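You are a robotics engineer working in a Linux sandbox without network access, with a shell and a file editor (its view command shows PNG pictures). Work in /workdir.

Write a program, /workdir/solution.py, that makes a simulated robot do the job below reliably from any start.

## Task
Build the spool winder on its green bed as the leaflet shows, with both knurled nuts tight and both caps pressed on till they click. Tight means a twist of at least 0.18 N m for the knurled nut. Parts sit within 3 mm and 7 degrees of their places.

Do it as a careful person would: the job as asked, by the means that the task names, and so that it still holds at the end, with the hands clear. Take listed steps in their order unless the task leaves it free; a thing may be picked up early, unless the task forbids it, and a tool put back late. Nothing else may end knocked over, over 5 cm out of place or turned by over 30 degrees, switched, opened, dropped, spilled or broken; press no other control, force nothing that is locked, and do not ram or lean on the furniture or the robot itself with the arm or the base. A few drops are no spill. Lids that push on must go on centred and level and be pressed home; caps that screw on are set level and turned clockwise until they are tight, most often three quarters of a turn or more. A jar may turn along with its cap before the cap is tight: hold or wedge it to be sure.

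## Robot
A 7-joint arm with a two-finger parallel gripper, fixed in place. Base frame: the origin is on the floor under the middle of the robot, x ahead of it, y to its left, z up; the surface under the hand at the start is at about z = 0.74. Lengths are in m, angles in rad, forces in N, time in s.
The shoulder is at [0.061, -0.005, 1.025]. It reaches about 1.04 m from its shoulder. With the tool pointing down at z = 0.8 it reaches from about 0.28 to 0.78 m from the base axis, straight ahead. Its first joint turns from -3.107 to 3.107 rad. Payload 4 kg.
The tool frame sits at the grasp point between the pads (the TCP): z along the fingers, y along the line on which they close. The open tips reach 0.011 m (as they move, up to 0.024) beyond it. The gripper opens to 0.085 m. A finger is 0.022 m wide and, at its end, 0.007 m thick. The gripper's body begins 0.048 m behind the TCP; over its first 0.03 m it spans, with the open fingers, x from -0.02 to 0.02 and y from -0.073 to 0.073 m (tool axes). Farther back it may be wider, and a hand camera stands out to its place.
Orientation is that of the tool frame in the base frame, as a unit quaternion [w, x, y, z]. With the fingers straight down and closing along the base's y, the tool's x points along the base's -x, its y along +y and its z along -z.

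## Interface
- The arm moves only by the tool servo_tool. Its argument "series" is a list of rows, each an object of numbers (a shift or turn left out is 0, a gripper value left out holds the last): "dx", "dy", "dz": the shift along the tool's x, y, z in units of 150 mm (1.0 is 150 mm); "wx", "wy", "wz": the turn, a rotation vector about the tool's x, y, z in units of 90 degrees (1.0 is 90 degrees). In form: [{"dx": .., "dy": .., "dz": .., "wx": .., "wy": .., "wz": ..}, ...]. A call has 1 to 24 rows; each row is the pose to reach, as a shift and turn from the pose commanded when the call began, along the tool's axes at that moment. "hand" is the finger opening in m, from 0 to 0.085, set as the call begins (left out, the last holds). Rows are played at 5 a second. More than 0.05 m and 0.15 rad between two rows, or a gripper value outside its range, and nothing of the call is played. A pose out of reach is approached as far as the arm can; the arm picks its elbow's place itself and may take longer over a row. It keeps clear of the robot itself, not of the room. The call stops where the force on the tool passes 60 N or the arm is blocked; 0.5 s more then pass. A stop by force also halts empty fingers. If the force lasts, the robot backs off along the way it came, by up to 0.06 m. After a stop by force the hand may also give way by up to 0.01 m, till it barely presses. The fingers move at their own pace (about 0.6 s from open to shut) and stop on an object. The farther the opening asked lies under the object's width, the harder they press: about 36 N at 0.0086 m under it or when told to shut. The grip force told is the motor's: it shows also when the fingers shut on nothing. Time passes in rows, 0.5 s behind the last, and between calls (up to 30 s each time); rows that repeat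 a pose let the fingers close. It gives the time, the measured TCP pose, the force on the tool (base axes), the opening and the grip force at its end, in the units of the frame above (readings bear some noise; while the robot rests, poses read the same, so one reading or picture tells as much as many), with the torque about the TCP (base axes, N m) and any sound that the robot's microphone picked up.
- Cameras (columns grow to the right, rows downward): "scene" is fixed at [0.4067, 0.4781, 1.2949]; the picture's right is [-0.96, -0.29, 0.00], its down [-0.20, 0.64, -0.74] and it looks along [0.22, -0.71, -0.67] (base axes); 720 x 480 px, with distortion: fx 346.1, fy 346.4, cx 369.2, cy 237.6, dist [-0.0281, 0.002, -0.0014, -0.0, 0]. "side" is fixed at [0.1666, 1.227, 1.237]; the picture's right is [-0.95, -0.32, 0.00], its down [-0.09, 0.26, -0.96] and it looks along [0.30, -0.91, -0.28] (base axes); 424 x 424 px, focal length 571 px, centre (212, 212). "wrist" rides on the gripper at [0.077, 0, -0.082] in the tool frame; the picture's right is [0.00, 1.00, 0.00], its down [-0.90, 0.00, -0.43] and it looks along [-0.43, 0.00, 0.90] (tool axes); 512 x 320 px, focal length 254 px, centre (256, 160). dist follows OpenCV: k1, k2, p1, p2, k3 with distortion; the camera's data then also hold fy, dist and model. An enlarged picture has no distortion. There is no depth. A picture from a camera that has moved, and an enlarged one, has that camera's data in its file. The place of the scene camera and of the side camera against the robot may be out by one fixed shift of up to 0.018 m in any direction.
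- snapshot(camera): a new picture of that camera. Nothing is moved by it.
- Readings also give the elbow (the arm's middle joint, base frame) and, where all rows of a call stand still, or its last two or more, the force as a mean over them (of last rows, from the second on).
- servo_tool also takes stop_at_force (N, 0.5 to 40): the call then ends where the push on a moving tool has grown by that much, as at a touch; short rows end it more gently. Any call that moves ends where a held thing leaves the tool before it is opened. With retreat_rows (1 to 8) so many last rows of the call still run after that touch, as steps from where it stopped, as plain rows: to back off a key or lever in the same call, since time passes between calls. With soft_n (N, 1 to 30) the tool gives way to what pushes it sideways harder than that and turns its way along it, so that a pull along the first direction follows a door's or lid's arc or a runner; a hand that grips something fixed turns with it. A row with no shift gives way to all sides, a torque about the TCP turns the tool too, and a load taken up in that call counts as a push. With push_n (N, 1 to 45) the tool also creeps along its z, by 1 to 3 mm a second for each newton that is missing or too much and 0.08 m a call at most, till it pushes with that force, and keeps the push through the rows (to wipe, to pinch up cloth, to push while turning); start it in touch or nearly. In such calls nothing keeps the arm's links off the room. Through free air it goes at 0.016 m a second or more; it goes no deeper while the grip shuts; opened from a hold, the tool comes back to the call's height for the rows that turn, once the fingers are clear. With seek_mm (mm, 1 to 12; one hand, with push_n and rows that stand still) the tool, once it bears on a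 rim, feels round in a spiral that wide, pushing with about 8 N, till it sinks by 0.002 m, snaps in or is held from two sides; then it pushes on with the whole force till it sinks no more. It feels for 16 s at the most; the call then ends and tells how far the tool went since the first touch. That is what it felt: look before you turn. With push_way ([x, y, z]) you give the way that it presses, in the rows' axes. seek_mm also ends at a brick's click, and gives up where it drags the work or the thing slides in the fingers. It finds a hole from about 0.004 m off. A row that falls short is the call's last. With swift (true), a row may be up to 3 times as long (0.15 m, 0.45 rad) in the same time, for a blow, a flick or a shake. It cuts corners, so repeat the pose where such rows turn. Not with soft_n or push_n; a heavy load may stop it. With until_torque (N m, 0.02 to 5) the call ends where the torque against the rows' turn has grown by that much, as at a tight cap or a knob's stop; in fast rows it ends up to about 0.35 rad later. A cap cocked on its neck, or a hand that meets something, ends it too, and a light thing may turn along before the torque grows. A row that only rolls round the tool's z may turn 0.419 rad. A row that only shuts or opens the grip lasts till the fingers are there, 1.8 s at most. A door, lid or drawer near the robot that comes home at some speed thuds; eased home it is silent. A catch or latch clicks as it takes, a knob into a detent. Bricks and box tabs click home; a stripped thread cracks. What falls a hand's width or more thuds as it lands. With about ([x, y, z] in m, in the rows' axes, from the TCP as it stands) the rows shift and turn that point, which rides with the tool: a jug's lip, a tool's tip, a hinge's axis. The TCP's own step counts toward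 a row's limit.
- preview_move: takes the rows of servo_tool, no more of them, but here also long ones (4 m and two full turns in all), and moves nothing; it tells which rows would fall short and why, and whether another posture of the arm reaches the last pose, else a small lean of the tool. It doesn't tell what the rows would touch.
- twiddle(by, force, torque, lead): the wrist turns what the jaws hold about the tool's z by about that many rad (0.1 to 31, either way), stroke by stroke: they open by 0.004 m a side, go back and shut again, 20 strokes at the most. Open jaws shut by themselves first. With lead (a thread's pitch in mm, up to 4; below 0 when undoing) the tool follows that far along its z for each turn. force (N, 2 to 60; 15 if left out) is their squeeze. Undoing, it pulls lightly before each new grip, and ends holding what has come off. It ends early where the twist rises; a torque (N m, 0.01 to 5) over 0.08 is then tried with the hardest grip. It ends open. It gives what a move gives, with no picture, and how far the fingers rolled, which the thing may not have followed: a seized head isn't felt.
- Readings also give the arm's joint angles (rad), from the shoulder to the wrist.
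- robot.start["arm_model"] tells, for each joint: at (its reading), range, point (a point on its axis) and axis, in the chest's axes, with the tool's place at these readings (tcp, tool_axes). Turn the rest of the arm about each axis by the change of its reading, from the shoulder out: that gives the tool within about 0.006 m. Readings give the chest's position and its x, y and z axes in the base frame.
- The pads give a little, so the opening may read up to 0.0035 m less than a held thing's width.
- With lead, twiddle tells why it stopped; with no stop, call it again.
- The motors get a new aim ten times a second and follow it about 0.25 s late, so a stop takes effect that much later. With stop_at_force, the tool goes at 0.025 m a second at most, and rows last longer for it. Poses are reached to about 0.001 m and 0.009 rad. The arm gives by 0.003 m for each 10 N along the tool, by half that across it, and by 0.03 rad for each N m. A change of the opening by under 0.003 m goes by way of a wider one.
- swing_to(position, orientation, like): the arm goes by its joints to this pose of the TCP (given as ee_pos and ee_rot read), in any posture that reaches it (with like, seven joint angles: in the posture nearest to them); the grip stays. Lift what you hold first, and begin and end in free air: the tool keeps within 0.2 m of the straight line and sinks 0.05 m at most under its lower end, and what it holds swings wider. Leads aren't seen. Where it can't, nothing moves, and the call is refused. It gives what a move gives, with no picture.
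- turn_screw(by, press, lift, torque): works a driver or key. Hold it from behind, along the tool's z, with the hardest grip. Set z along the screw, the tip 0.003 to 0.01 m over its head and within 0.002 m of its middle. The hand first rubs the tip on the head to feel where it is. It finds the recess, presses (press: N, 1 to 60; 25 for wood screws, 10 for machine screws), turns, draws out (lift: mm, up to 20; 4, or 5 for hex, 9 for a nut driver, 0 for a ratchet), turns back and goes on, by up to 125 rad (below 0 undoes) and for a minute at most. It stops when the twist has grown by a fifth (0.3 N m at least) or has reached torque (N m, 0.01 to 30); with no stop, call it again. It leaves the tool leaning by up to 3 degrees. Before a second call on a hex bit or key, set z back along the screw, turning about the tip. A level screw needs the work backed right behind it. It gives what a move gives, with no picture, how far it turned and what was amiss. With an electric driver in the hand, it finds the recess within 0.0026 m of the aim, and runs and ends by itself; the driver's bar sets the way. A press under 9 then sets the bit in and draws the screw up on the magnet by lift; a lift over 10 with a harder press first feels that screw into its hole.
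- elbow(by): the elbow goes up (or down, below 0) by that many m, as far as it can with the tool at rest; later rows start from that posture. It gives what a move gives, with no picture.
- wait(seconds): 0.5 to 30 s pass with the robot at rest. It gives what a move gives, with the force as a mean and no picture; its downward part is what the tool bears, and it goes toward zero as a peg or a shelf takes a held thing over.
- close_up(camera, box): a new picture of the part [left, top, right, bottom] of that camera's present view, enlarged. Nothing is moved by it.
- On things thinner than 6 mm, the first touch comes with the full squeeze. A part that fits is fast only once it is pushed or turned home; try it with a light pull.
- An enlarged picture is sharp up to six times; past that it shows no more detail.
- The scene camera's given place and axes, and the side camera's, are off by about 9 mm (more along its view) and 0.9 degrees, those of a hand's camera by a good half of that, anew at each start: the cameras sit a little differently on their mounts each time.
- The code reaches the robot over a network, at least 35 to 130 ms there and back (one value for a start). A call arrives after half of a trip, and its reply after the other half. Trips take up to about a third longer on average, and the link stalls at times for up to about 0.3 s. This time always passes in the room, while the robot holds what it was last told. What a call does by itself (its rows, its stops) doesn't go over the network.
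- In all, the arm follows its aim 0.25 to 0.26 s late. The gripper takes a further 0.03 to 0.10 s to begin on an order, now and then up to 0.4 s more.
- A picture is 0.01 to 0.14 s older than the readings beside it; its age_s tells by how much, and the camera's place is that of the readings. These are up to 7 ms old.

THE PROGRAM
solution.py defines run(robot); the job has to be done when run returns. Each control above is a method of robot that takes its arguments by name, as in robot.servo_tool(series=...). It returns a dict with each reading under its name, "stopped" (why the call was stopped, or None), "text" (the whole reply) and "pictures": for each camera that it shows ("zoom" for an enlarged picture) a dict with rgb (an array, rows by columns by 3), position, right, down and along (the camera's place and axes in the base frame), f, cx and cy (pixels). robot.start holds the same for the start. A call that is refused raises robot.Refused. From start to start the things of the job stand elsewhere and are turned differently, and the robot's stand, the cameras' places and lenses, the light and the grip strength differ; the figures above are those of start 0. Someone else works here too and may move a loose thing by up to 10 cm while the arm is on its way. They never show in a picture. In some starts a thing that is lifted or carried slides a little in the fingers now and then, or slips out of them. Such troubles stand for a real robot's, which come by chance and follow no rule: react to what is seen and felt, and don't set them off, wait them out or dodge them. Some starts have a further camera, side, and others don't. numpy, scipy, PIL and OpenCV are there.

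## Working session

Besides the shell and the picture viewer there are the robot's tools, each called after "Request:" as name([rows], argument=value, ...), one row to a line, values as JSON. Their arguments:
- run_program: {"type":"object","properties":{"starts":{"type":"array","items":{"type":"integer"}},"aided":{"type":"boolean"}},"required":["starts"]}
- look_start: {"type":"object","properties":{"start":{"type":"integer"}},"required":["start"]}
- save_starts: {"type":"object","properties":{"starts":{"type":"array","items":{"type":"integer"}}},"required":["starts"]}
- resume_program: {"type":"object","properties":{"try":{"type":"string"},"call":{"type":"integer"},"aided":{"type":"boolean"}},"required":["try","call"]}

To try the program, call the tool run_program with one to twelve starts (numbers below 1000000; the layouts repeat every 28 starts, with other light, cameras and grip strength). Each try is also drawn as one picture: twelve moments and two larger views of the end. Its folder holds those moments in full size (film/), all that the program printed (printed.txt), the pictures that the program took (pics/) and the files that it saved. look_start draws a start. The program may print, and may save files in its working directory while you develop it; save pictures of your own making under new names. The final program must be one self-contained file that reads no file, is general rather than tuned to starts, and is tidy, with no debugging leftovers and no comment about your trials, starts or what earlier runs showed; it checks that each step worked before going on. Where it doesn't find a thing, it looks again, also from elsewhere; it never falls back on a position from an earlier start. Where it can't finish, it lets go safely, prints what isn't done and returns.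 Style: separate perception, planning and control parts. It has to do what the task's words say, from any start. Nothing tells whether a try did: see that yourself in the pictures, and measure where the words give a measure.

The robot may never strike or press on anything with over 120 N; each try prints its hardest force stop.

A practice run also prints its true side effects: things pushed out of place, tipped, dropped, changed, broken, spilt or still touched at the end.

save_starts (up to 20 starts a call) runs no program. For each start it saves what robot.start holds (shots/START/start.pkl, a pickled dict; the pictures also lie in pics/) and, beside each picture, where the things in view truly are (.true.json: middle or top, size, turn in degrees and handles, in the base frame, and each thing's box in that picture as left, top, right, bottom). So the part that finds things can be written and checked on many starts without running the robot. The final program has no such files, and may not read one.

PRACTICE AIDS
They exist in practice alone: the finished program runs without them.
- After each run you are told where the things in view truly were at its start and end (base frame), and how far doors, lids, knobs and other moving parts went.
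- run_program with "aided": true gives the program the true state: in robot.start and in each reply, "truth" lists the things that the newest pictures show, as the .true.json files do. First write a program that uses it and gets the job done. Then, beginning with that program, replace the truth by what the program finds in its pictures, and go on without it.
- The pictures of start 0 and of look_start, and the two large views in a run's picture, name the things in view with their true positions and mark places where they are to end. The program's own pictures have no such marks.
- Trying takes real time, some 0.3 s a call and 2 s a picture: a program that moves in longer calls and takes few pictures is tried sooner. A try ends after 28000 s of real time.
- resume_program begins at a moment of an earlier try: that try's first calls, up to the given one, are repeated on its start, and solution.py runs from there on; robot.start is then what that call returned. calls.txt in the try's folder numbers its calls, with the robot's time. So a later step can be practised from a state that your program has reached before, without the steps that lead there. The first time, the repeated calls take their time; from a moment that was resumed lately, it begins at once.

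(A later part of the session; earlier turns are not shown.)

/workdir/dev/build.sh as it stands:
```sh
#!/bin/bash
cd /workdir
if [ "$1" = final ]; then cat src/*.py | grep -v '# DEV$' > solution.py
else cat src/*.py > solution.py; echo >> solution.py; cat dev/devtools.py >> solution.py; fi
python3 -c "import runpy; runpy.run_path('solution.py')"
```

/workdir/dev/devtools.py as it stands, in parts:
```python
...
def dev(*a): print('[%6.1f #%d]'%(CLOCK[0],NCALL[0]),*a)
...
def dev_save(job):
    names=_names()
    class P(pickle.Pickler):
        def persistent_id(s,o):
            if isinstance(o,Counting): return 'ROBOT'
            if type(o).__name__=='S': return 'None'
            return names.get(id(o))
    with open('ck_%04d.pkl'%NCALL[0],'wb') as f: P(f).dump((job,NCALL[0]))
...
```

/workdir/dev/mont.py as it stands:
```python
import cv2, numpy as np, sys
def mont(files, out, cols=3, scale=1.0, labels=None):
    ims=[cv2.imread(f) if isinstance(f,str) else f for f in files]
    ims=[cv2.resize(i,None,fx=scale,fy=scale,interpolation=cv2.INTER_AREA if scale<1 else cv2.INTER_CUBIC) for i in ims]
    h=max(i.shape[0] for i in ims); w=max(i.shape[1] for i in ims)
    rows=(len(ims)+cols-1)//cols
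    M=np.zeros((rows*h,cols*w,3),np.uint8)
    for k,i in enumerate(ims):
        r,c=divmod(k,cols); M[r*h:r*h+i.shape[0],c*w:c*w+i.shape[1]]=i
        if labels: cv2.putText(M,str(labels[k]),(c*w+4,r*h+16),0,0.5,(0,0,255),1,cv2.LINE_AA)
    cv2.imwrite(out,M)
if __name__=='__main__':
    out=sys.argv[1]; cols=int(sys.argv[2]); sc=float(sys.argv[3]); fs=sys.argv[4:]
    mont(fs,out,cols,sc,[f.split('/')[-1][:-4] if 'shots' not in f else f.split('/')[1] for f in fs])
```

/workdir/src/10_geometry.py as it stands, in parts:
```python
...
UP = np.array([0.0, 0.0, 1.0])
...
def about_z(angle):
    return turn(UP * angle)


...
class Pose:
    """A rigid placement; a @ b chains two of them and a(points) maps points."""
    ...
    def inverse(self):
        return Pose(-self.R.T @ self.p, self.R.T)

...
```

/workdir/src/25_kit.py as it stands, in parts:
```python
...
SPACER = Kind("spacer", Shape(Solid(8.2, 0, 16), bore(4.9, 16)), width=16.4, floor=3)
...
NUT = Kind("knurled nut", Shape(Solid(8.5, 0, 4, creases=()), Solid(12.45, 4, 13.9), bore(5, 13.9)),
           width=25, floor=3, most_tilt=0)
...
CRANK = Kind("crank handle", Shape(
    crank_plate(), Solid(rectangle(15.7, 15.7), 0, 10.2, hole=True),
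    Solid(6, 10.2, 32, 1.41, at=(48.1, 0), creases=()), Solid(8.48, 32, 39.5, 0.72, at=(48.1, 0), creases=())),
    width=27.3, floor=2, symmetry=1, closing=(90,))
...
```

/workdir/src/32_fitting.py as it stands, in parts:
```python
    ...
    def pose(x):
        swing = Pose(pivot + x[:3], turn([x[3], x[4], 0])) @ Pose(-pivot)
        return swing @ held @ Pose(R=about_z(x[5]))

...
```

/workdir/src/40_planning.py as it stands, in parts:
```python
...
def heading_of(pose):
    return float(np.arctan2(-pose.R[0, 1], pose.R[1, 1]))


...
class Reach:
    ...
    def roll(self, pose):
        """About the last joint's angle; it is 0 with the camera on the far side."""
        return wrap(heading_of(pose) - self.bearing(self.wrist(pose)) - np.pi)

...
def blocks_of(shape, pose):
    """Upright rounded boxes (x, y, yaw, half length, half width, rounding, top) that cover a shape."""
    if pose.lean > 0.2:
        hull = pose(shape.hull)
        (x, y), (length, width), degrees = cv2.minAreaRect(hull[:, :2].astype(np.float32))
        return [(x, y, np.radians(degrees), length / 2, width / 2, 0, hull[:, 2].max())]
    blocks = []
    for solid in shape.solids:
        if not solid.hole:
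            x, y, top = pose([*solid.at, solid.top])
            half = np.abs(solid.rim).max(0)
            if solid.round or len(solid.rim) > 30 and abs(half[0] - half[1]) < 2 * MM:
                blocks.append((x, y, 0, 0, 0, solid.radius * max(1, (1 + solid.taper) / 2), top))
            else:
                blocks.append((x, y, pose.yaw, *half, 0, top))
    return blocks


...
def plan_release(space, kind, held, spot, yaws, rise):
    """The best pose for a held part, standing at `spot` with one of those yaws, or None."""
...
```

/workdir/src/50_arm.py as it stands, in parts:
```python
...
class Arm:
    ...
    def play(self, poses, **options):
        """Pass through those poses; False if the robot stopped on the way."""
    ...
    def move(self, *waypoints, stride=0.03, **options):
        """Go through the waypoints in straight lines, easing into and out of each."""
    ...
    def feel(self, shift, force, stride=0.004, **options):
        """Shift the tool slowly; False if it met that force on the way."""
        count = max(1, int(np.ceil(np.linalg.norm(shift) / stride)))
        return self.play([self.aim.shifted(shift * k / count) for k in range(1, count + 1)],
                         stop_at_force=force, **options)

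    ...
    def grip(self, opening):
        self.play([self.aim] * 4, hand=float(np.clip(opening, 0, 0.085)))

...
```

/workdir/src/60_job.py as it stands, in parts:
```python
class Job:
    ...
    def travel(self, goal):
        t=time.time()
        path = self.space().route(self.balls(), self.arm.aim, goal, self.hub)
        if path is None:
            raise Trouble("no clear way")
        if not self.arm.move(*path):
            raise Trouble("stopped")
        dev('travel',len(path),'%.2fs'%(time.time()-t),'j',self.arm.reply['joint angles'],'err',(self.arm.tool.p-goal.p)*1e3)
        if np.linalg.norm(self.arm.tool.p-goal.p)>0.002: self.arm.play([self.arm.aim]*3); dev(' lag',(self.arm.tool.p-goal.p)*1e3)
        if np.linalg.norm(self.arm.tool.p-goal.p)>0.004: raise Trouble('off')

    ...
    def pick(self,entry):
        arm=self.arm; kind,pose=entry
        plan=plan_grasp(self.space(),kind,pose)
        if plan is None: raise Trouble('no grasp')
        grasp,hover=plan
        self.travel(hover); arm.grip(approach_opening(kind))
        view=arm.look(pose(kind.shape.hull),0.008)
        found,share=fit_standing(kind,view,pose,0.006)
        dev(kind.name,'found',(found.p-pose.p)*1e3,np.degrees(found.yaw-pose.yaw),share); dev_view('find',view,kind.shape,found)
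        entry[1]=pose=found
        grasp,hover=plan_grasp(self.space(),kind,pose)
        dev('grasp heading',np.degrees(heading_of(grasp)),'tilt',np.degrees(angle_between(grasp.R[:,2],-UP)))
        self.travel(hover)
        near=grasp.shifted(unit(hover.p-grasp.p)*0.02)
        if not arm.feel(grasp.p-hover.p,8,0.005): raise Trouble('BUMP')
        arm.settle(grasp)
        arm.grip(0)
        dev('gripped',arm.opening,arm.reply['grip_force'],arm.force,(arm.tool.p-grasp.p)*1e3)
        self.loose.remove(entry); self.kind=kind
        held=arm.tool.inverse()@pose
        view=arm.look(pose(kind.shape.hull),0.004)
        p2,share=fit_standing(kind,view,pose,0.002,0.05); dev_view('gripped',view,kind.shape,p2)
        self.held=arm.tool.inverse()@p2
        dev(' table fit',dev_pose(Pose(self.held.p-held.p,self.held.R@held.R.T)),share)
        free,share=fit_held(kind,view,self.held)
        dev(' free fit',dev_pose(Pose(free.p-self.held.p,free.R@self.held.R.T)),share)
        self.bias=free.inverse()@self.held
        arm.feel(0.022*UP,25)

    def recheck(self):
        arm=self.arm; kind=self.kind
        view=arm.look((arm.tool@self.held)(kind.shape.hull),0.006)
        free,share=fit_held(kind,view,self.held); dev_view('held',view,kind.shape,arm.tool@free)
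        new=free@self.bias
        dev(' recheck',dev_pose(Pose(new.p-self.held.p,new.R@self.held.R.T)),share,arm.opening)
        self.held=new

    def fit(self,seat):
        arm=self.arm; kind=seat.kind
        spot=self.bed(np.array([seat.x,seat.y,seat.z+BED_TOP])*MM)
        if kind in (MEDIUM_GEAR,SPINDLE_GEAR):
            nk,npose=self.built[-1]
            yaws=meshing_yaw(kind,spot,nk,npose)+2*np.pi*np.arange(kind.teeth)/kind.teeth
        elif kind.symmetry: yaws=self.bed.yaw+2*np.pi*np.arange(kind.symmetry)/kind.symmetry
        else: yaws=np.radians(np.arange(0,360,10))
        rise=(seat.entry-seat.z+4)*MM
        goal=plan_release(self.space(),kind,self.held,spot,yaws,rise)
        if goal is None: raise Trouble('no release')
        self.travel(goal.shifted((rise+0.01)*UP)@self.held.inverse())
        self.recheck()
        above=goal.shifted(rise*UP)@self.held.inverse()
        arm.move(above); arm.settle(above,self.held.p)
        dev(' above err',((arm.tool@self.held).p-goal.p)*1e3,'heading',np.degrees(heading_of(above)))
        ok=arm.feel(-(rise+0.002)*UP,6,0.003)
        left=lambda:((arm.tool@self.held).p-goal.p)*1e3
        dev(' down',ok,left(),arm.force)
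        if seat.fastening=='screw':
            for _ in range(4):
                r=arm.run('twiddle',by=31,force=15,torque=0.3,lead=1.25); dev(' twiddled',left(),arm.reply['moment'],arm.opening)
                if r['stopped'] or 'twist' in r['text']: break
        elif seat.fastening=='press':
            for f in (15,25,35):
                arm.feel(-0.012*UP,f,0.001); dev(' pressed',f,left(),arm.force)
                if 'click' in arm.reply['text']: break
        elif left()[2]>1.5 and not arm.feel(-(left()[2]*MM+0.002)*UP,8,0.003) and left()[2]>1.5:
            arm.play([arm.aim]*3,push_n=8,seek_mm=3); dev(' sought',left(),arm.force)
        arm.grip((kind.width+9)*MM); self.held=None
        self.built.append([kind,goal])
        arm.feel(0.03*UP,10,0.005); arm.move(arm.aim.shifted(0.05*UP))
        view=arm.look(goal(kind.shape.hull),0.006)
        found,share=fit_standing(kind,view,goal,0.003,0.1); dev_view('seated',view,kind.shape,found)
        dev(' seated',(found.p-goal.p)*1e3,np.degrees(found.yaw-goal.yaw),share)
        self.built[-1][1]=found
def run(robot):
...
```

Request:
run_program(starts=[8], aided=true)

```text
start 8: the program crashed; ended at 210 s after 111 calls; force stops 0; side effects: wn spacer1 is still touched; picture: runs/011_start8/film.png
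truly, at the start (base frame, m): large gear middle [0.47, 0.239, 0.767], turned -161.0 degrees; medium gear middle [0.367, 0.029, 0.748], turned -153.0 degrees; spindle gear middle [0.681, 0.256, 0.777], turned 95.0 degrees; gear bridge middle [0.692, -0.017, 0.756], turned -91.0 degrees; spacer middle [0.425, 0.105, 0.748], turned -60.0 degrees; spacer middle [0.554, -0.398, 0.748], turned 13.0 degrees; crank handle middle [0.616, 0.15, 0.76], turned 118.0 degrees; bare spool middle [0.421, -0.096, 0.76], turned 4.0 degrees; thread guide middle [0.69, -0.305, 0.774], turned -90.0 degrees; cone disc middle [0.738, -0.106, 0.745], turned 74.0 degrees; silk cone middle [0.463, -0.293, 0.777], turned -170.0 degrees; knurled nut middle [0.674, -0.184, 0.747], turned 73.0 degrees; knurled nut middle [0.605, -0.331, 0.747], turned 75.0 degrees; crank cap middle [0.44, -0.014, 0.747], turned -166.0 degrees; spool cap middle [0.535, -0.176, 0.747], turned -13.0 degrees
truly, at the end (base frame, m): large gear middle [0.53, 0.035, 0.779], turned 90.0 degrees; medium gear middle [0.53, -0.023, 0.76], turned 121.0 degrees; spindle gear middle [0.53, -0.06, 0.789], turned 59.0 degrees; gear bridge middle [0.692, -0.017, 0.756], turned -91.0 degrees; spacer middle [0.426, 0.021, 0.748], turned -52.0 degrees; spacer middle [0.531, -0.112, 0.802], turned -110.0 degrees; crank handle middle [0.616, 0.15, 0.76], turned 118.0 degrees; bare spool middle [0.421, -0.096, 0.76], turned 4.0 degrees; thread guide middle [0.69, -0.305, 0.774], turned -90.0 degrees; cone disc middle [0.738, -0.106, 0.745], turned 74.0 degrees; silk cone middle [0.463, -0.293, 0.777], turned -170.0 degrees; knurled nut middle [0.674, -0.184, 0.747], turned 73.0 degrees; knurled nut middle [0.605, -0.331,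 0.747], turned 75.0 degrees; crank cap middle [0.44, -0.014, 0.747], turned -166.0 degrees; spool cap middle [0.535, -0.176, 0.747], turned -13.0 degrees; spool winder leaflet middle [0.879, -0.02, 0.873], turned -90.0 degrees
ed 0.0 30.2 [-0.4 -1.3 -0.1] [-0.07  0.22 -0.14]
[ 145.2 #81]  table fit [ 0.19 -1.03  0.29] rot [-0.04  0.14 -0.02] 0.0
[ 145.2 #81]  free fit [0. 0. 0.] rot [0. 0. 0.] 0.0
[ 152.1 #83] travel 3 2.03s j [-0.079, 0.7, -0.391, 1.696, 0.339, 0.806, 1.009] err [ 1.26 -0.61 -0.35]
[ 152.1 #84]  recheck [0. 0. 0.] rot [ 0. -0.  0.] 0.0 0.0
[ 156.2 #88]  above err [ 0.34 -0.57 35.75] heading -95.31946210515594
[ 157.8 #89]    >> stopped in row 5: touch [-1.3, 0.2, 2.1] 0.0
[ 157.8 #89]  down False [ 0.17 -0.37 28.95] [-1.3  0.2  2.1]
[ 159.0 #90]    >> stopped in row 3: touch [0.0, 0.6, 0.8] 0.0
[ 176.2 #91]    >> mean force: [-1.83, 0.78, 7.99] | the tool went since the first touch: [0.0016, 0.0019, 0.0] [-3.7, 2.9, 8.1] 0.0
[ 176.2 #91]  sought [ 1.98  1.57 28.75] [-3.7  2.9  8.1]
[ 181.4 #95]  seated [ 0.85 -3.38  0.  ] 5.617595061192995e-05 0.16981132075471697
[ 181.4 #95] ===== spacer
[ 187.9 #97] travel 1 2.42s j [-0.684, 0.862, -0.264, 1.302, 0.562, 0.925, 1.766] err [ 0.   -1.95 -3.33]
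[ 189.1 #98]  lag [ 0.   -1.95 -3.43]
[ 190.5 #100] spacer found [ 0.45 -1.24  0.  ] -0.00021125888769627145 0.7102803738317757
[ 190.5 #100] grasp heading -90.00000000000001 tilt 15.999999999999996
[ 191.8 #101] travel 1 0.45s j [-0.686, 0.864, -0.264, 1.299, 0.56, 0.925, 1.768] err [-0.25 -2.21 -3.03]
[ 193.0 #102]  lag [-0.25 -2.21 -2.83]
[ 200.4 #106] gripped 0.0168 38.3 [ 0.2  0.1 -0.3] [-0.35  0.13  0.77]
[ 200.4 #107]  table fit [ 0.22 -0.97  0.17] rot [-0.13  0.13 -0.06] 0.8045977011494253
[ 200.4 #107]  free fit [-0.62  0.02  1.  ] rot [ 0.03  0.87 -0.  ] 0.735632183908046
[ 208.7 #110] travel 1 4.46s j [-0.227, 0.843, 0.112, 1.353, -0.161, 1.225, -0.192] err [ 0.75 -2.93 -3.87]
[ 209.9 #111]  lag [ 0.75 -2.93 -3.87]
Traceback (most recent call last):
  File "solution.py", line 1074, in run
    job.pick(entry); job.fit(seat); job.step+=1
                     ~~~~~~~^^^^^^
  File "solution.py", line 1035, in fit
    self.travel(goal.shifted((rise+0.01)*UP)@self.held.inverse())
    ~~~~~~~~~~~^^^^^^^^^^^^^^^^^^^^^^^^^^^^^^^^^^^^^^^^^^^^^^^^^^
  File "solution.py", line 974, in travel
    if np.linalg.norm(self.arm.tool.p-goal.p)>0.004: raise Trouble('off')
                                                     ^^^^^^^^^^^^^^^^^^^^
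<run_path>.Trouble: off
```

```bash
cd /workdir; sed -n '/===== gear bridge/,$p' runs/011_start8/printed.txt | cut -c1-330 | grep -v "travel\|table fit\|free fit"
```

```text
(no output)
```

```bash
cd /workdir; python3 - <<'E'
p='src/60_job.py'; s=open(p).read()
s=s.replace("self.arm.play([self.arm.aim]*3); dev(' lag',(self.arm.tool.p-goal.p)*1e3)\n","self.arm.play([self.arm.aim]*2); self.arm.aim=self.arm.tool; self.arm.move(goal); dev(' lag',(self.arm.tool.p-goal.p)*1e3)\n")
s=s.replace("""        entry[1]=pose=found
""","""        if share<0.45:
            arm.robot.snapshot(camera='scene')
            ts=TRUTH[kind.name][-2:] if kind in (NUT,SPACER) else TRUTH[kind.name][-1:]
            t=min(ts,key=lambda t:np.linalg.norm(np.array(t['centre'][:2])-pose.p[:2]))
            entry[1]=Pose([*t['centre'][:2],pose.p[2]],about_z(np.radians(t['yaw'])))@Pose([-0.0222*(kind is CRANK),0,0]); dev('MOVED')
            return self.pick(entry)
        entry[1]=pose=found
""")
open(p,'w').write(s)
E
dev/build.sh
```

```text
(no output)
```

Request:
run_program(starts=[8], aided=true)

```text
start 8: the program crashed; ended at 627 s after 241 calls; force stops 0; side effects: none; picture: runs/012_start8/film.png
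truly, at the start (base frame, m): large gear middle [0.47, 0.239, 0.767], turned -161.0 degrees; medium gear middle [0.367, 0.029, 0.748], turned -153.0 degrees; spindle gear middle [0.681, 0.256, 0.777], turned 95.0 degrees; gear bridge middle [0.692, -0.017, 0.756], turned -91.0 degrees; spacer middle [0.425, 0.105, 0.748], turned -60.0 degrees; spacer middle [0.554, -0.398, 0.748], turned 13.0 degrees; crank handle middle [0.616, 0.15, 0.76], turned 118.0 degrees; bare spool middle [0.421, -0.096, 0.76], turned 4.0 degrees; thread guide middle [0.69, -0.305, 0.774], turned -90.0 degrees; cone disc middle [0.738, -0.106, 0.745], turned 74.0 degrees; silk cone middle [0.463, -0.293, 0.777], turned -170.0 degrees; knurled nut middle [0.674, -0.184, 0.747], turned 73.0 degrees; knurled nut middle [0.605, -0.331, 0.747], turned 75.0 degrees; crank cap middle [0.44, -0.014, 0.747], turned -166.0 degrees; spool cap middle [0.535, -0.176, 0.747], turned -13.0 degrees
truly, at the end (base frame, m): large gear middle [0.53, 0.035, 0.779], turned 89.0 degrees; medium gear middle [0.53, -0.023, 0.76], turned 121.0 degrees; spindle gear middle [0.53, -0.06, 0.789], turned 59.0 degrees; gear bridge middle [0.53, -0.011, 0.772], turned -90.0 degrees; spacer middle [0.531, 0.086, 0.76], turned 11.0 degrees; spacer middle [0.53, -0.109, 0.76], turned -109.0 degrees; crank handle middle [0.529, 0.011, 0.815], turned -90.0 degrees; bare spool middle [0.529, -0.06, 0.798], turned -41.0 degrees; thread guide middle [0.597, -0.032, 0.786], turned -112.0 degrees; cone disc middle [0.591, -0.103, 0.757], turned 80.0 degrees; silk cone middle [0.463, -0.293, 0.777], turned -170.0 degrees; knurled nut middle [0.521, 0.077, 0.788], turned -18.0 degrees; knurled nut middle [0.53, -0.108,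 0.783], turned -104.0 degrees; crank cap middle [0.44, -0.014, 0.747], turned -166.0 degrees; spool cap middle [0.535, -0.176, 0.747], turned -13.0 degrees; spool winder leaflet middle [0.879, -0.02, 0.873], turned -90.0 degrees
j [-0.108, 0.62, -0.279, 1.696, 0.218, 0.848, 1.3] err [ 0.6   0.13 -0.17]
[ 579.3 #214]  recheck [-2.08 -0.18  2.34] rot [-0.03 -2.04 -0.2 ] 0.8064516129032258 0.0269
[ 583.5 #218]  above err [ 0.64 -0.07 21.71] heading -90.3865314723108
[ 585.5 #219]    >> stopped in row 7: touch [0.0, -0.1, 1.2] 0.0269
[ 585.5 #219]  down False [-0.14 -0.17  7.81] [ 0.  -0.1  1.2]
[ 586.8 #220]    >> stopped in row 3: touch [-0.4, -0.7, 0.2] 0.0269
[ 591.6 #221]    >> mean force: [-0.48, -0.33, 6.26] | the tool went since the first touch: [-0.002, -0.0017, -0.0099] | stopped in row 3: it sank and bears again, or is held from two sides; the commanded pose is now the measured one [1.0, -0.5, 1.3] 0.0269
[ 591.6 #221]  sought [-1.75 -1.91 -2.29] [ 1.  -0.5  1.3]
[ 596.4 #225]  seated [-1.07  0.55  0.  ] -0.3919467628641686 0.7109004739336493
[ 596.4 #225] ===== bare spool
[ 601.8 #226] travel 1 1.71s j [-0.131, 0.426, 0.173, 2.035, -0.108, 0.684, 0.105] err [ 0.6   0.   -0.52]
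[ 603.4 #228] bare spool found [ 0.04 -0.22  0.  ] -0.001660964222648611 0.8291457286432161
[ 603.4 #228] grasp heading 165.0 tilt 0.0
[ 604.8 #229] travel 1 0.42s j [-0.131, 0.426, 0.173, 2.035, -0.108, 0.684, 0.105] err [ 0.56  0.32 -0.52]
[ 610.0 #231] gripped 0.0296 38.0 [-1.  -1.3  0.9] [ 0.06 -0.08  0.28]
[ 610.0 #232]  table fit [-0.22  0.06  0.47] rot [-0.06  0.27 -0.  ] 0.6582914572864321
[ 610.0 #232]  free fit [-0.69 -0.01  1.49] rot [-0.87  0.57 -0.  ] 0.803921568627451
[ 615.9 #234] travel 3 2.56s j [0.103, 0.567, 0.351, 1.663, -0.225, 0.953, -0.702] err [-0.06  0.49 -0.32]
[ 615.9 #235]  recheck [-0.97 -0.04  0.5 ] rot [ 0.03 -0.8   0.01] 0.8203883495145631 0.0296
[ 617.1 #236]  above err [-0.16 -0.1  53.96] heading 120.82884023679836
[ 621.7 #237]    >> stopped in row 19: touch [-0.3, 1.7, -0.5] 0.0296
[ 621.7 #237]  down False [0.04 0.3  0.86] [-0.3  1.7 -0.5]
[ 626.5 #241]  seated [-0.91 -0.28  0.  ] -0.003451194279202655 0.8917525773195877
[ 626.5 #241] ===== silk cone
Traceback (most recent call last):
  File "solution.py", line 1080, in run
    job.pick(entry); job.fit(seat); job.step+=1
    ~~~~~~~~^^^^^^^
  File "solution.py", line 990, in pick
    if plan is None: raise Trouble('no grasp')
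                     ^^^^^^^^^^^^^^^^^^^^^^^^^
<run_path>.Trouble: no grasp
```

```bash
cd /workdir; sed -n '/===== gear bridge/,$p' runs/012_start8/printed.txt | cut -c1-330 | grep -v "travel\|table fit\|free fit"
```

```text
[ 223.1 #127] ===== gear bridge
[ 229.0 #130] gear bridge found [-0.24  0.05  0.  ] -0.49224850803028264 1.0
[ 229.0 #130] grasp heading 88.50775149196971 tilt 0.0
[ 238.0 #133] gripped 0.0341 37.9 [ 0.2 -0.1  0.6] [-0.36 -0.65  0.43]
[ 243.5 #137]  recheck [-0.34 -0.02  0.68] rot [-0.02 -0.32  0.04] 0.984251968503937 0.0341
[ 245.7 #139]  above err [ 0.45  0.05 62.31] heading 90.01832450345765
[ 250.7 #140]  down True [ 0.32  0.52 -0.59] [ 0.4 -0.3  2. ]
[ 255.5 #144]  seated [-0.28  0.04  0.  ] 0.12626034254131174 0.9738219895287958
[ 255.5 #144] ===== knurled nut
[ 261.7 #147] knurled nut found [-0.24 -0.31  0.  ] -0.001814256398733544 0.6461538461538462
[ 261.7 #147] grasp heading 165.0 tilt 0.0
[ 270.2 #152] gripped 0.0258 38.0 [ 0.4  0.3 -0.6] [-0.26 -0.29 -0.47]
[ 277.6 #156]  recheck [-0.39  0.08  0.39] rot [ 0.02 -0.37  0.  ] 0.8596491228070176 0.0258
[ 279.7 #158]  above err [ 0.37  0.41 11.74] heading -148.20847080529828
[ 281.0 #159]    >> stopped in row 3: touch [-0.6, 1.8, -1.6] 0.0256
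[ 281.0 #159]  down False [-0.76  0.48  6.84] [-0.6  1.8 -1.6]
[ 303.8 #160]    >> fingers rolled: 4.014 | strokes: 2 | stopped: the grip shut on nothing [0.0, -0.6, 0.5] 0.0144
[ 303.8 #160]  twiddled [-4.29 -8.25 10.74] [-0.04, -0.02, 0.01] 0.0144
[ 308.6 #164]  seated [-4.09 -2.08  0.  ] -0.0003053950559691784 0.23076923076923078
[ 308.6 #164] ===== knurled nut
[ 315.3 #167] knurled nut found [ 0.24 -0.11  0.  ] -0.0030741805303241623 0.689922480620155
[ 315.3 #167] grasp heading 150.0 tilt 0.0
[ 322.0 #170] gripped 0.025 37.8 [-0.2 -0.2 -0.3] [-0.24  0.31 -0.37]
[ 327.3 #174]  recheck [-0.24  0.    0.11] rot [ 0.12 -0.57 -0.  ] 0.9818181818181818 0.025
[ 329.5 #176]  above err [-0.34 -0.49 11.37] heading 134.9107077012974
[ 330.6 #177]    >> stopped in row 3: touch [-0.7, 1.7, -0.4] 0.025
[ 330.6 #177]  down False [0.67 1.04 8.27] [-0.7  1.7 -0.4]
[ 391.2 #178]    >> fingers rolled: 15.533 | strokes: 6 [0.1, -0.8, -0.4] 0.0383
[ 391.2 #178]  twiddled [-0.39 -0.5   7.48] [-0.02, -0.02, -0.05] 0.0383
[ 462.3 #179]    >> fingers rolled: 15.708 | strokes: 6 [0.4, -0.1, 0.4] 0.0383
[ 462.3 #179]  twiddled [ 0.18 -0.57  4.67] [0.02, -0.01, 0.0] 0.0383
[ 515.3 #180]    >> fingers rolled: 9.215 | strokes: 5 | stopped: the twist at the wrist rose to the torque asked for [0.0, 0.1, 0.4] 0.0383
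[ 515.3 #180]  twiddled [ 1.3  -0.59  3.26] [-0.02, 0.0, 0.0] 0.0383
[ 519.9 #184]  seated [ 0.32 -0.24  0.  ] -0.0004719494787297301 0.813953488372093
[ 519.9 #184] ===== thread guide
[ 529.7 #188] thread guide found [-0.3  -0.16  0.  ] 18.5245922148921 0.7305389221556886
[ 529.7 #188] grasp heading 178.52459221489215 tilt 0.0
[ 538.0 #192] gripped 0.013 37.5 [-0.3  0.5 -0.4] [-0.3  -0.14  0.31]
[ 544.8 #196]  recheck [-0.56  0.29 -0.66] rot [-0.34 -2.21 -0.26] 0.6326530612244898 0.013
[ 546.9 #198]  above err [-0.38 -0.26 15.18] heading 155.77439193338378
[ 549.1 #199]    >> stopped in row 7: touch [0.1, 0.5, 0.5] 0.013
[ 549.1 #199]  down False [0.04 1.03 1.08] [0.1 0.5 0.5]
[ 554.0 #203]  seated [-0.06 -0.05  0.  ] -2.0985020406740293 0.6488095238095238
[ 554.0 #203] ===== crank handle
[ 558.4 #206] crank handle found [ 0.26 -0.96  0.  ] -0.2834834354502647 0.9241706161137441
[ 558.4 #206] grasp heading 117.71651656454975 tilt 0.0
[ 568.9 #209] gripped 0.0269 38.3 [ 0.1 -0.9 -0.1] [0.41 0.27 0.39]
[ 579.3 #214]  recheck [-2.08 -0.18  2.34] rot [-0.03 -2.04 -0.2 ] 0.8064516129032258 0.0269
[ 583.5 #218]  above err [ 0.64 -0.07 21.71] heading -90.3865314723108
[ 585.5 #219]    >> stopped in row 7: touch [0.0, -0.1, 1.2] 0.0269
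[ 585.5 #219]  down False [-0.14 -0.17  7.81] [ 0.  -0.1  1.2]
[ 586.8 #220]    >> stopped in row 3: touch [-0.4, -0.7, 0.2] 0.0269
[ 591.6 #221]    >> mean force: [-0.48, -0.33, 6.26] | the tool went since the first touch: [-0.002, -0.0017, -0.0099] | stopped in row 3: it sank and bears again, or is held from two sides; the commanded pose is now the measured one [1.0, -0.5, 1.3] 0.0269
[ 591.6 #221]  sought [-1.75 -1.91 -2.29] [ 1.  -0.5  1.3]
[ 596.4 #225]  seated [-1.07  0.55  0.  ] -0.3919467628641686 0.7109004739336493
[ 596.4 #225] ===== bare spool
[ 603.4 #228] bare spool found [ 0.04 -0.22  0.  ] -0.001660964222648611 0.8291457286432161
[ 603.4 #228] grasp heading 165.0 tilt 0.0
[ 610.0 #231] gripped 0.0296 38.0 [-1.  -1.3  0.9] [ 0.06 -0.08  0.28]
[ 615.9 #235]  recheck [-0.97 -0.04  0.5 ] rot [ 0.03 -0.8   0.01] 0.8203883495145631 0.0296
[ 617.1 #236]  above err [-0.16 -0.1  53.96] heading 120.82884023679836
[ 621.7 #237]    >> stopped in row 19: touch [-0.3, 1.7, -0.5] 0.0296
[ 621.7 #237]  down False [0.04 0.3  0.86] [-0.3  1.7 -0.5]
[ 626.5 #241]  seated [-0.91 -0.28  0.  ] -0.003451194279202655 0.8917525773195877
[ 626.5 #241] ===== silk cone
Traceback (most recent call last):
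  File "solution.py", line 1080, in run
    job.pick(entry); job.fit(seat); job.step+=1
    ~~~~~~~~^^^^^^^
  File "solution.py", line 990, in pick
    if plan is None: raise Trouble('no grasp')
                     ^^^^^^^^^^^^^^^^^^^^^^^^^
<run_path>.Trouble: no grasp
```

```bash
cd /workdir/runs/012_start8; ls v01[45678]*.jpg; python3 ../../dev/mont.py /tmp/m.jpg 4 0.8 v0147.jpg v0153.jpg v0156.jpg v0164.jpg v0167.jpg v0171.jpg v0174.jpg v0184.jpg v0188.jpg v0196.jpg v0210.jpg v0214.jpg; sed -n '/255.5 #144. =====/,/308.6 #164. =====/p' printed.txt | cut -c1-200; ls film
```

```text
v0144.jpg
v0147.jpg
v0153.jpg
v0156.jpg
v0164.jpg
v0167.jpg
v0171.jpg
v0174.jpg
v0184.jpg
v0188.jpg
[ 255.5 #144] ===== knurled nut
[ 260.1 #145] travel 3 1.61s j [-0.265, 0.969, 0.077, 0.981, -0.072, 1.192, 0.07] err [-1.1  -0.5   0.33]
[ 261.7 #147] knurled nut found [-0.24 -0.31  0.  ] -0.001814256398733544 0.6461538461538462
[ 261.7 #147] grasp heading 165.0 tilt 0.0
[ 263.1 #148] travel 1 0.53s j [-0.265, 0.969, 0.077, 0.981, -0.072, 1.192, 0.07] err [-0.86 -0.19  0.23]
[ 270.2 #152] gripped 0.0258 38.0 [ 0.4  0.3 -0.6] [-0.26 -0.29 -0.47]
[ 270.2 #153]  table fit [-0.51 -0.4   0.52] rot [ 0.    0.21 -0.04] 0.6842105263157895
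[ 270.2 #153]  free fit [ 0.84 -0.03 -0.55] rot [-0.1   1.36  0.  ] 0.7964601769911505
[ 277.6 #155] travel 3 3.97s j [0.086, 0.663, -0.131, 1.705, 0.108, 0.778, 0.284] err [-0.77 -1.07 -0.17]
[ 277.6 #156]  recheck [-0.39  0.08  0.39] rot [ 0.02 -0.37  0.  ] 0.8596491228070176 0.0258
[ 279.7 #158]  above err [ 0.37  0.41 11.74] heading -148.20847080529828
[ 281.0 #159]    >> stopped in row 3: touch [-0.6, 1.8, -1.6] 0.0256
[ 281.0 #159]  down False [-0.76  0.48  6.84] [-0.6  1.8 -1.6]
[ 303.8 #160]    >> fingers rolled: 4.014 | strokes: 2 | stopped: the grip shut on nothing [0.0, -0.6, 0.5] 0.0144
[ 303.8 #160]  twiddled [-4.29 -8.25 10.74] [-0.04, -0.02, 0.01] 0.0144
[ 308.6 #164]  seated [-4.09 -2.08  0.  ] -0.0003053950559691784 0.23076923076923078
[ 308.6 #164] ===== knurled nut
00_0s.png
01_32s.png
02_52s.png
03_75s.png
04_104s.png
05_130s.png
06_168s.png
07_197s.png
08_246s.png
09_320s.png
10_515s.png
11_627s.png
```

View /tmp/m.jpg

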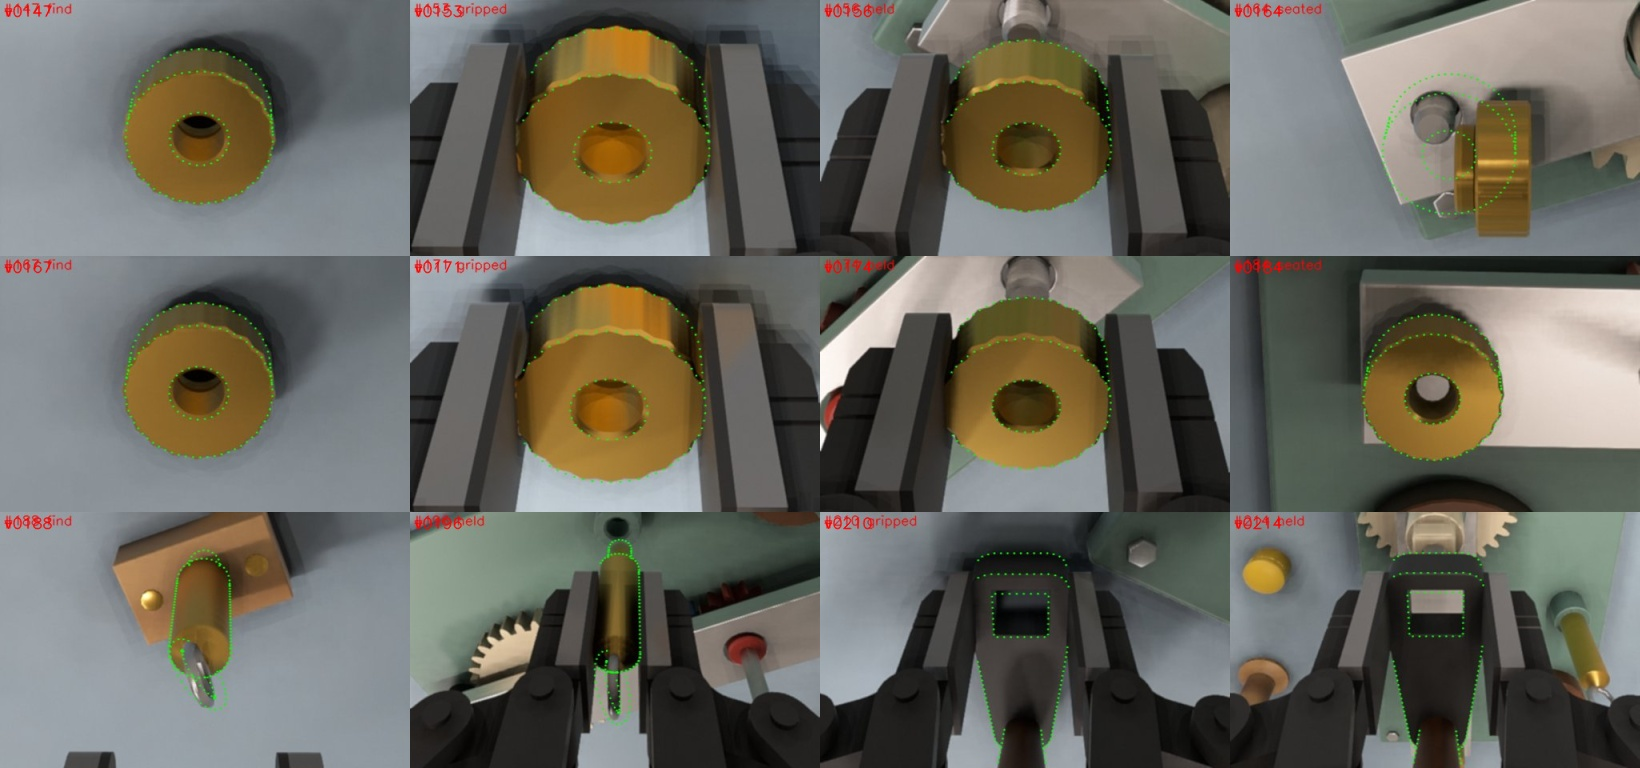

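```bash
cd /workdir; cp runs/012_start8/ck_0144.pkl dev/resume.pkl; python3 - <<'E'
p='src/60_job.py'; s=open(p).read()
s=s.replace("""        goal=plan_release(""","""        if kind is NUT:
            rolls=[self.reach.roll(Pose(spot,about_z(y))@self.held.inverse()) for y in yaws]
            yaws=[y for y,r in zip(yaws,rolls) if 2.2<r<2.55]
        goal=plan_release(""")
old=s[s.index("            for _ in range(4):\n                r=arm.run('twiddle'"):s.index("        elif seat.fastening=='press'")]
s=s.replace(old,"""            def tr():
                r=arm.robot.snapshot(camera='scene'); dev('   truth',[(t['centre'],t['yaw']) for t in r['truth'] if t['name']==kind.name])
            VERBOSE[0]=True; tr()
            arm.play([arm.aim]*5,push_n=4); dev(' pushed',left(),arm.force); tr()
            for k in range(6):
                c=(arm.tool@self.held).p
                arm.play([Pose(c,about_z(-0.15*j))@Pose(-c)@arm.aim for j in (1,2,3,4,5,5,5)],push_n=4); dev(' turned',left(),arm.force,arm.reply['moment'],arm.reply['joint angles'][6]); tr()
            arm.feel(0.004*UP,4,0.001); dev(' pulled',left(),arm.force); tr()
            VERBOSE[0]=False
            for _ in range(4):
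                r=arm.run('twiddle',by=31,force=15,torque=0.3,lead=1.25); dev(' twiddled',left(),arm.reply['moment'],arm.opening); tr()
                if r['stopped'] or 'stopped' in r['text']: break
            arm.grip(0)
            for k in range(3):
                c=arm.tool.p; h=heading_of(arm.tool)
                arm.play([Pose(c,about_z(-0.02*j))@Pose(-c)@arm.aim for j in range(1,16)],until_torque=0.25); dev(' check',heading_of(arm.tool)-h,arm.reply['moment']); tr()
""")
s=s.replace("job.fit(seat); job.step+=1","job.fit(seat); job.step+=1\n        if job.step==9: dev_save(job); break")
open(p,'w').write(s)
E
dev/build.sh
```

```text
(no output)
```

Request:
resume_program(try="012_start8", call=144, aided=true)

```text
start 8: the program ran to its end; ended at 698 s after 101 calls; force stops 0; side effects: none; picture: runs/013_start8/film.png
truly, at the start (base frame, m): large gear middle [0.47, 0.239, 0.767], turned -161.0 degrees; medium gear middle [0.367, 0.029, 0.748], turned -153.0 degrees; spindle gear middle [0.681, 0.256, 0.777], turned 95.0 degrees; gear bridge middle [0.692, -0.017, 0.756], turned -91.0 degrees; spacer middle [0.425, 0.105, 0.748], turned -60.0 degrees; spacer middle [0.554, -0.398, 0.748], turned 13.0 degrees; crank handle middle [0.616, 0.15, 0.76], turned 118.0 degrees; bare spool middle [0.421, -0.096, 0.76], turned 4.0 degrees; thread guide middle [0.69, -0.305, 0.774], turned -90.0 degrees; cone disc middle [0.738, -0.106, 0.745], turned 74.0 degrees; silk cone middle [0.463, -0.293, 0.777], turned -170.0 degrees; knurled nut middle [0.674, -0.184, 0.747], turned 73.0 degrees; knurled nut middle [0.605, -0.331, 0.747], turned 75.0 degrees; crank cap middle [0.44, -0.014, 0.747], turned -166.0 degrees; spool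 cap middle [0.535, -0.176, 0.747], turned -13.0 degrees
truly, at the end (base frame, m): large gear middle [0.53, 0.035, 0.779], turned 90.0 degrees; medium gear middle [0.53, -0.023, 0.76], turned 120.0 degrees; spindle gear middle [0.53, -0.059, 0.789], turned 63.0 degrees; gear bridge middle [0.529, -0.011, 0.772], turned -90.0 degrees; spacer middle [0.531, 0.086, 0.76], turned 10.0 degrees; spacer middle [0.53, -0.109, 0.76], turned -109.0 degrees; crank handle middle [0.616, 0.15, 0.76], turned 118.0 degrees; bare spool middle [0.421, -0.096, 0.76], turned 4.0 degrees; thread guide middle [0.69, -0.305, 0.774], turned -90.0 degrees; cone disc middle [0.591, -0.103, 0.757], turned 80.0 degrees; silk cone middle [0.463, -0.293, 0.777], turned -170.0 degrees; knurled nut middle [0.53, 0.086, 0.783], turned -125.0 degrees; knurled nut middle [0.53, -0.108, 0.783], turned -134.0 degrees; crank cap middle [0.44, -0.014, 0.747], turned -166.0 degrees; spool cap middle [0.535, -0.176, 0.747], turned -13.0 degrees; spool winder leaflet middle [0.879, -0.02, 0.873], turned -90.0 degrees
 [([0.53, 0.086, 0.783], -125.0), ([0.53, -0.108, 0.79], 50.0)]
[ 520.3 #223]    >> mean force: [3.62, 1.49, 3.15] [4.1, 1.3, 3.7] 0.0248
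[ 520.3 #223]  turned [1.22 0.26 6.23] [4.1 1.3 3.7] [0.13, -0.06, 0.0] -1.079
[ 520.3 #224]    truth [([0.53, 0.086, 0.783], -125.0), ([0.53, -0.108, 0.79], 7.0)]
[ 522.5 #225]    >> mean force: [2.4, 0.95, 3.35] [3.5, 1.2, 3.2] 0.0248
[ 522.5 #225]  turned [ 1.08 -0.4   6.14] [3.5 1.2 3.2] [0.02, 0.0, 0.02] -1.695
[ 522.5 #226]    truth [([0.53, 0.086, 0.783], -125.0), ([0.53, -0.108, 0.789], -36.0)]
[ 524.0 #227]    >> stopped in row 4: touch [4.5, 0.3, -1.2] 0.0248
[ 524.0 #227]  pulled [ 1.08 -0.4   6.14] [ 4.5  0.3 -1.2]
[ 524.0 #228]    truth [([0.53, 0.086, 0.783], -125.0), ([0.53, -0.108, 0.789], -36.0)]
[ 583.2 #229]    >> fingers rolled: 13.963 | strokes: 5 [-0.3, -0.3, 0.7] 0.0379
[ 583.2 #229]  twiddled [ 0.42 -0.5   4.42] [-0.02, 0.01, -0.04] 0.0379
[ 583.2 #230]    truth [([0.53, 0.086, 0.783], -125.0), ([0.53, -0.108, 0.787], -115.0)]
[ 653.5 #231]    >> fingers rolled: 15.708 | strokes: 6 [0.6, 0.4, 0.4] 0.0379
[ 653.5 #231]  twiddled [ 0.33 -0.7   2.93] [0.03, -0.03, -0.01] 0.0379
[ 653.5 #232]    truth [([0.53, 0.086, 0.783], -125.0), ([0.53, -0.108, 0.784], 65.0)]
[ 688.2 #233]    >> fingers rolled: 3.351 | strokes: 4 | stopped: the twist at the wrist rose to the torque asked for [1.0, 0.3, 0.5] 0.0379
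[ 688.2 #233]  twiddled [0.7  1.27 2.53] [0.0, 0.0, -0.02] 0.0379
[ 688.2 #234]    truth [([0.53, 0.086, 0.783], -125.0), ([0.53, -0.108, 0.783], -134.0)]
[ 691.1 #236]    >> stopped in row 3: the torque grew by the amount asked; the commanded pose is now the measured one [0.6, 0.4, 0.2] 0.0249
[ 691.1 #236]  check -0.018862228476965726 [-0.04, 0.07, -0.12]
[ 691.1 #237]    truth [([0.53, 0.086, 0.783], -125.0), ([0.53, -0.108, 0.783], -134.0)]
[ 692.2 #238]    >> stopped in row 3: the torque grew by the amount asked; the commanded pose is now the measured one [0.3, -0.5, -0.7] 0.0249
[ 692.2 #238]  check -0.00445172046363318 [-0.05, 0.01, -0.13]
[ 692.2 #239]    truth [([0.53, 0.086, 0.783], -125.0), ([0.53, -0.108, 0.783], -134.0)]
[ 693.4 #240]    >> stopped in row 3: the torque grew by the amount asked; the commanded pose is now the measured one [-0.9, 0.1, 0.7] 0.0249
[ 693.4 #240]  check -0.005497552507789383 [-0.03, -0.06, -0.13]
[ 693.4 #241]    truth [([0.53, 0.086, 0.783], -125.0), ([0.53, -0.108, 0.783], -134.0)]
[ 698.3 #245]  seated [0.34 0.15 0.  ] -0.0024944797654927694 0.823076923076923
```

```bash
cd /workdir; ls runs; cat runs/013*/printed.txt | cut -c1-230 | grep -v "travel\|table fit\|free fit" | head -60
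```

```text
003_start0
004_start0
005_start0
006_start8
007_start8
008_start8
009_start8
010_start8
011_start8
012_start8
013_start8
[ 255.6 #144]    >> 1.10 times; it has an f, cx and cy of its own [0.1, -0.4, 0.9] 0.0425
[ 255.6 #144] ===== knurled nut
[ 261.5 #147] knurled nut found [-0.03 -0.22  0.  ] -0.001867404942029561 0.7076923076923077
[ 261.5 #147] grasp heading 165.0 tilt 0.0
[ 268.1 #150] gripped 0.0262 38.1 [ 0.8 -0.9  1.7] [-0.57 -0.18  0.03]
[ 278.9 #155]  recheck [-0.22  0.06  0.22] rot [-0.06 -0.2   0.  ] 0.8879310344827587 0.0262
[ 282.0 #158]  above err [-0.01 -0.34 12.25] heading -38.194310402362255
[ 283.5 #159]    >> stopped in row 4: touch [0.1, -0.3, 0.1] 0.0262
[ 283.5 #159]  down False [ 0.09 -0.54  7.05] [ 0.1 -0.3  0.1]
[ 283.5 #160]    truth [([0.53, 0.086, 0.79], -130.0), ([0.605, -0.331, 0.747], 75.0)]
[ 285.2 #161]    >> mean force: [-0.75, -0.13, 3.43] [-0.7, -1.0, 4.4] 0.0262
[ 285.2 #161]  pushed [ 0.09 -0.44  7.05] [-0.7 -1.   4.4]
[ 285.2 #162]    truth [([0.53, 0.086, 0.79], -130.0), ([0.605, -0.331, 0.747], 75.0)]
[ 287.4 #163]    >> mean force: [-2.55, -0.68, 3.47] [-2.5, 0.7, 3.5] 0.0262
[ 287.4 #163]  turned [-0.59 -0.41  6.85] [-2.5  0.7  3.5] [0.01, -0.01, 0.02] 1.241
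[ 287.4 #164]    truth [([0.53, 0.086, 0.79], -172.0), ([0.605, -0.331, 0.747], 75.0)]
[ 289.6 #165]    >> mean force: [-3.43, -0.38, 3.51] [-2.8, 0.0, 3.0] 0.0262
[ 289.6 #165]  turned [-0.68 -0.03  6.95] [-2.8  0.   3. ] [0.01, -0.06, 0.03] 0.654
[ 289.6 #166]    truth [([0.53, 0.086, 0.79], 145.0), ([0.605, -0.331, 0.747], 75.0)]
[ 291.8 #167]    >> mean force: [-1.46, 1.52, 2.58] [-1.7, 1.0, 2.3] 0.0262
[ 291.8 #167]  turned [-0.62  0.62  6.75] [-1.7  1.   2.3] [-0.06, 0.01, -0.02] 0.07
[ 291.8 #168]    truth [([0.53, 0.086, 0.79], 102.0), ([0.605, -0.331, 0.747], 75.0)]
[ 294.1 #169]    >> mean force: [-1.72, 1.51, 3.6] [-2.8, 0.5, 3.2] 0.0262
[ 294.1 #169]  turned [-0.58  0.91  6.45] [-2.8  0.5  3.2] [-0.05, 0.02, 0.0] -0.518
[ 294.1 #170]    truth [([0.53, 0.086, 0.79], 58.0), ([0.605, -0.331, 0.747], 75.0)]
[ 296.3 #171]    >> mean force: [-0.83, 2.42, 2.76] [-0.2, 2.8, 2.0] 0.0262
[ 296.3 #171]  turned [0.02 0.85 6.25] [-0.2  2.8  2. ] [0.01, 0.08, -0.01] -1.11
[ 296.3 #172]    truth [([0.53, 0.086, 0.79], 15.0), ([0.605, -0.331, 0.747], 75.0)]
[ 298.5 #173]    >> mean force: [0.44, 2.21, 3.95] [0.4, 1.9, 4.0] 0.0262
[ 298.5 #173]  turned [0.47 0.53 6.05] [0.4 1.9 4. ] [0.03, 0.07, -0.01] -1.705
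[ 298.5 #174]    truth [([0.53, 0.086, 0.789], -28.0), ([0.605, -0.331, 0.747], 75.0)]
[ 300.1 #175]    >> stopped in row 4: touch [0.6, 0.4, -0.3] 0.0262
[ 300.1 #175]  pulled [0.47 0.53 6.15] [ 0.6  0.4 -0.3]
[ 300.1 #176]    truth [([0.53, 0.086, 0.789], -28.0), ([0.605, -0.331, 0.747], 75.0)]
[ 359.9 #177]    >> fingers rolled: 13.963 | strokes: 5 [0.3, 0.0, 0.5] 0.039
[ 359.9 #177]  twiddled [-0.27 -0.25  3.85] [-0.02, 0.0, -0.02] 0.039
[ 359.9 #178]    truth [([0.53, 0.086, 0.787], -108.0), ([0.605, -0.331, 0.747], 75.0)]
[ 430.2 #179]    >> fingers rolled: 15.708 | strokes: 6 [0.4, 0.1, -0.8] 0.039
[ 430.2 #179]  twiddled [-0.14 -0.66  1.05] [0.02, -0.02, 0.01] 0.039
[ 430.2 #180]    truth [([0.53, 0.086, 0.784], 72.0), ([0.605, -0.331, 0.747], 75.0)]
[ 465.7 #181]    >> fingers rolled: 3.351 | strokes: 4 | stopped: the twist at the wrist rose to the torque asked for [-0.3, 0.0, 0.0] 0.039
[ 465.7 #181]  twiddled [-0.06  1.16  0.65] [-0.03, 0.0, -0.01] 0.039
[ 465.7 #182]    truth [([0.53, 0.086, 0.783], -125.0), ([0.605, -0.331, 0.747], 75.0)]
[ 468.5 #184]    >> stopped in row 3: the torque grew by the amount asked; the commanded pose is now the measured one [-0.6, -1.5, 0.4] 0.0248
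[ 468.5 #184]  check -0.01341055562906357 [-0.01, -0.1, -0.17]
[ 468.5 #185]    truth [([0.53, 0.086, 0.783], -125.0), ([0.605, -0.331, 0.747], 75.0)]
[ 469.7 #186]    >> stopped in row 3: the torque grew by the amount asked; the commanded pose is now the measured one [-0.1, 0.0, -0.8] 0.0248
[ 469.7 #186]  check -0.007163355840601682 [-0.05, 0.15, -0.08]
[ 469.7 #187]    truth [([0.53, 0.086, 0.783], -125.0), ([0.605, -0.331, 0.747], 75.0)]
[ 470.9 #188]    >> stopped in row 3: the torque grew by the amount asked; the commanded pose is now the measured one [-0.2, 0.5, 1.7] 0.0248
[ 470.9 #188]  check -0.007160396953858061 [-0.06, 0.09, -0.08]
[ 470.9 #189]    truth [([0.53, 0.086, 0.783], -125.0), ([0.605, -0.331, 0.747], 75.0)]
[ 475.8 #193]  seated [-0.27  0.06  0.  ] -0.0010090193504894947 0.7769230769230769
[ 475.8 #193] ===== knurled nut
[ 482.7 #196] knurled nut found [ 0.13 -0.11  0.  ] -0.0030725309587421707 0.6692307692307692
[ 482.7 #196] grasp heading 150.0 tilt 0.0
[ 486.0 #199]  lag [ 0.37  0.11 -0.27]
[ 491.4 #201] gripped 0.0248 38.0 [-0.7  0.8 -1. ] [-0.03  0.21 -1.07]
[ 501.9 #206]  recheck [-0.36 -0.01  0.33] rot [ 0.01 -0.32 -0.  ] 0.8807339449541285 0.0248
[ 506.0 #210]  above err [-0.14 -0.07 12.33] heading -65.00335688311874
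```

```bash
cd /workdir; ls runs/013_start8/ck*; tail -2 runs/013_start8/calls.txt; cp runs/013_start8/ck_0245.pkl dev/resume.pkl; python3 - <<'E'
p='src/40_planning.py'; s=open(p).read()
s=s.replace("""                blocks.append((x, y, 0, 0, 0, solid.radius * max(1, (1 + solid.taper) / 2), top))
""","""                waist = solid.radius * (1 + solid.taper) / 2
                blocks.append((x, y, 0, 0, 0, max(waist, solid.radius * solid.taper), top))
                if solid.taper < 1:
                    blocks.append((x, y, 0, 0, 0, solid.radius, top - (solid.top - solid.foot) / 2))
""")
open(p,'w').write(s)
p='src/60_job.py'; s=open(p).read()
s=s.replace("\n        if job.step==9: dev_save(job); break","")
s=s.replace("""            for f in (15,25,35):
                arm.feel(-0.012*UP,f,0.001); dev(' pressed',f,left(),arm.force)
                if 'click' in arm.reply['text']: break
""","""            VERBOSE[0]=True
            for f in (4,8,12,16,20,25,30,35):
                arm.play([arm.aim]*5,push_n=f); dev(' pressed',f,left(),arm.force)
                if 'click' in arm.reply['text']: break
            r=arm.robot.snapshot(camera='scene'); dev('   truth',[t for t in r['truth'] if t['name']==kind.name])
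            VERBOSE[0]=False
""")
s=s.replace("        self.held=new\n","")
open(p,'w').write(s)
E
dev/build.sh
```

```text
runs/013_start8/ck_0144.pkl
runs/013_start8/ck_0193.pkl
runs/013_start8/ck_0245.pkl
244 698.3 s servo_tool
245 698.4 s close_up
```

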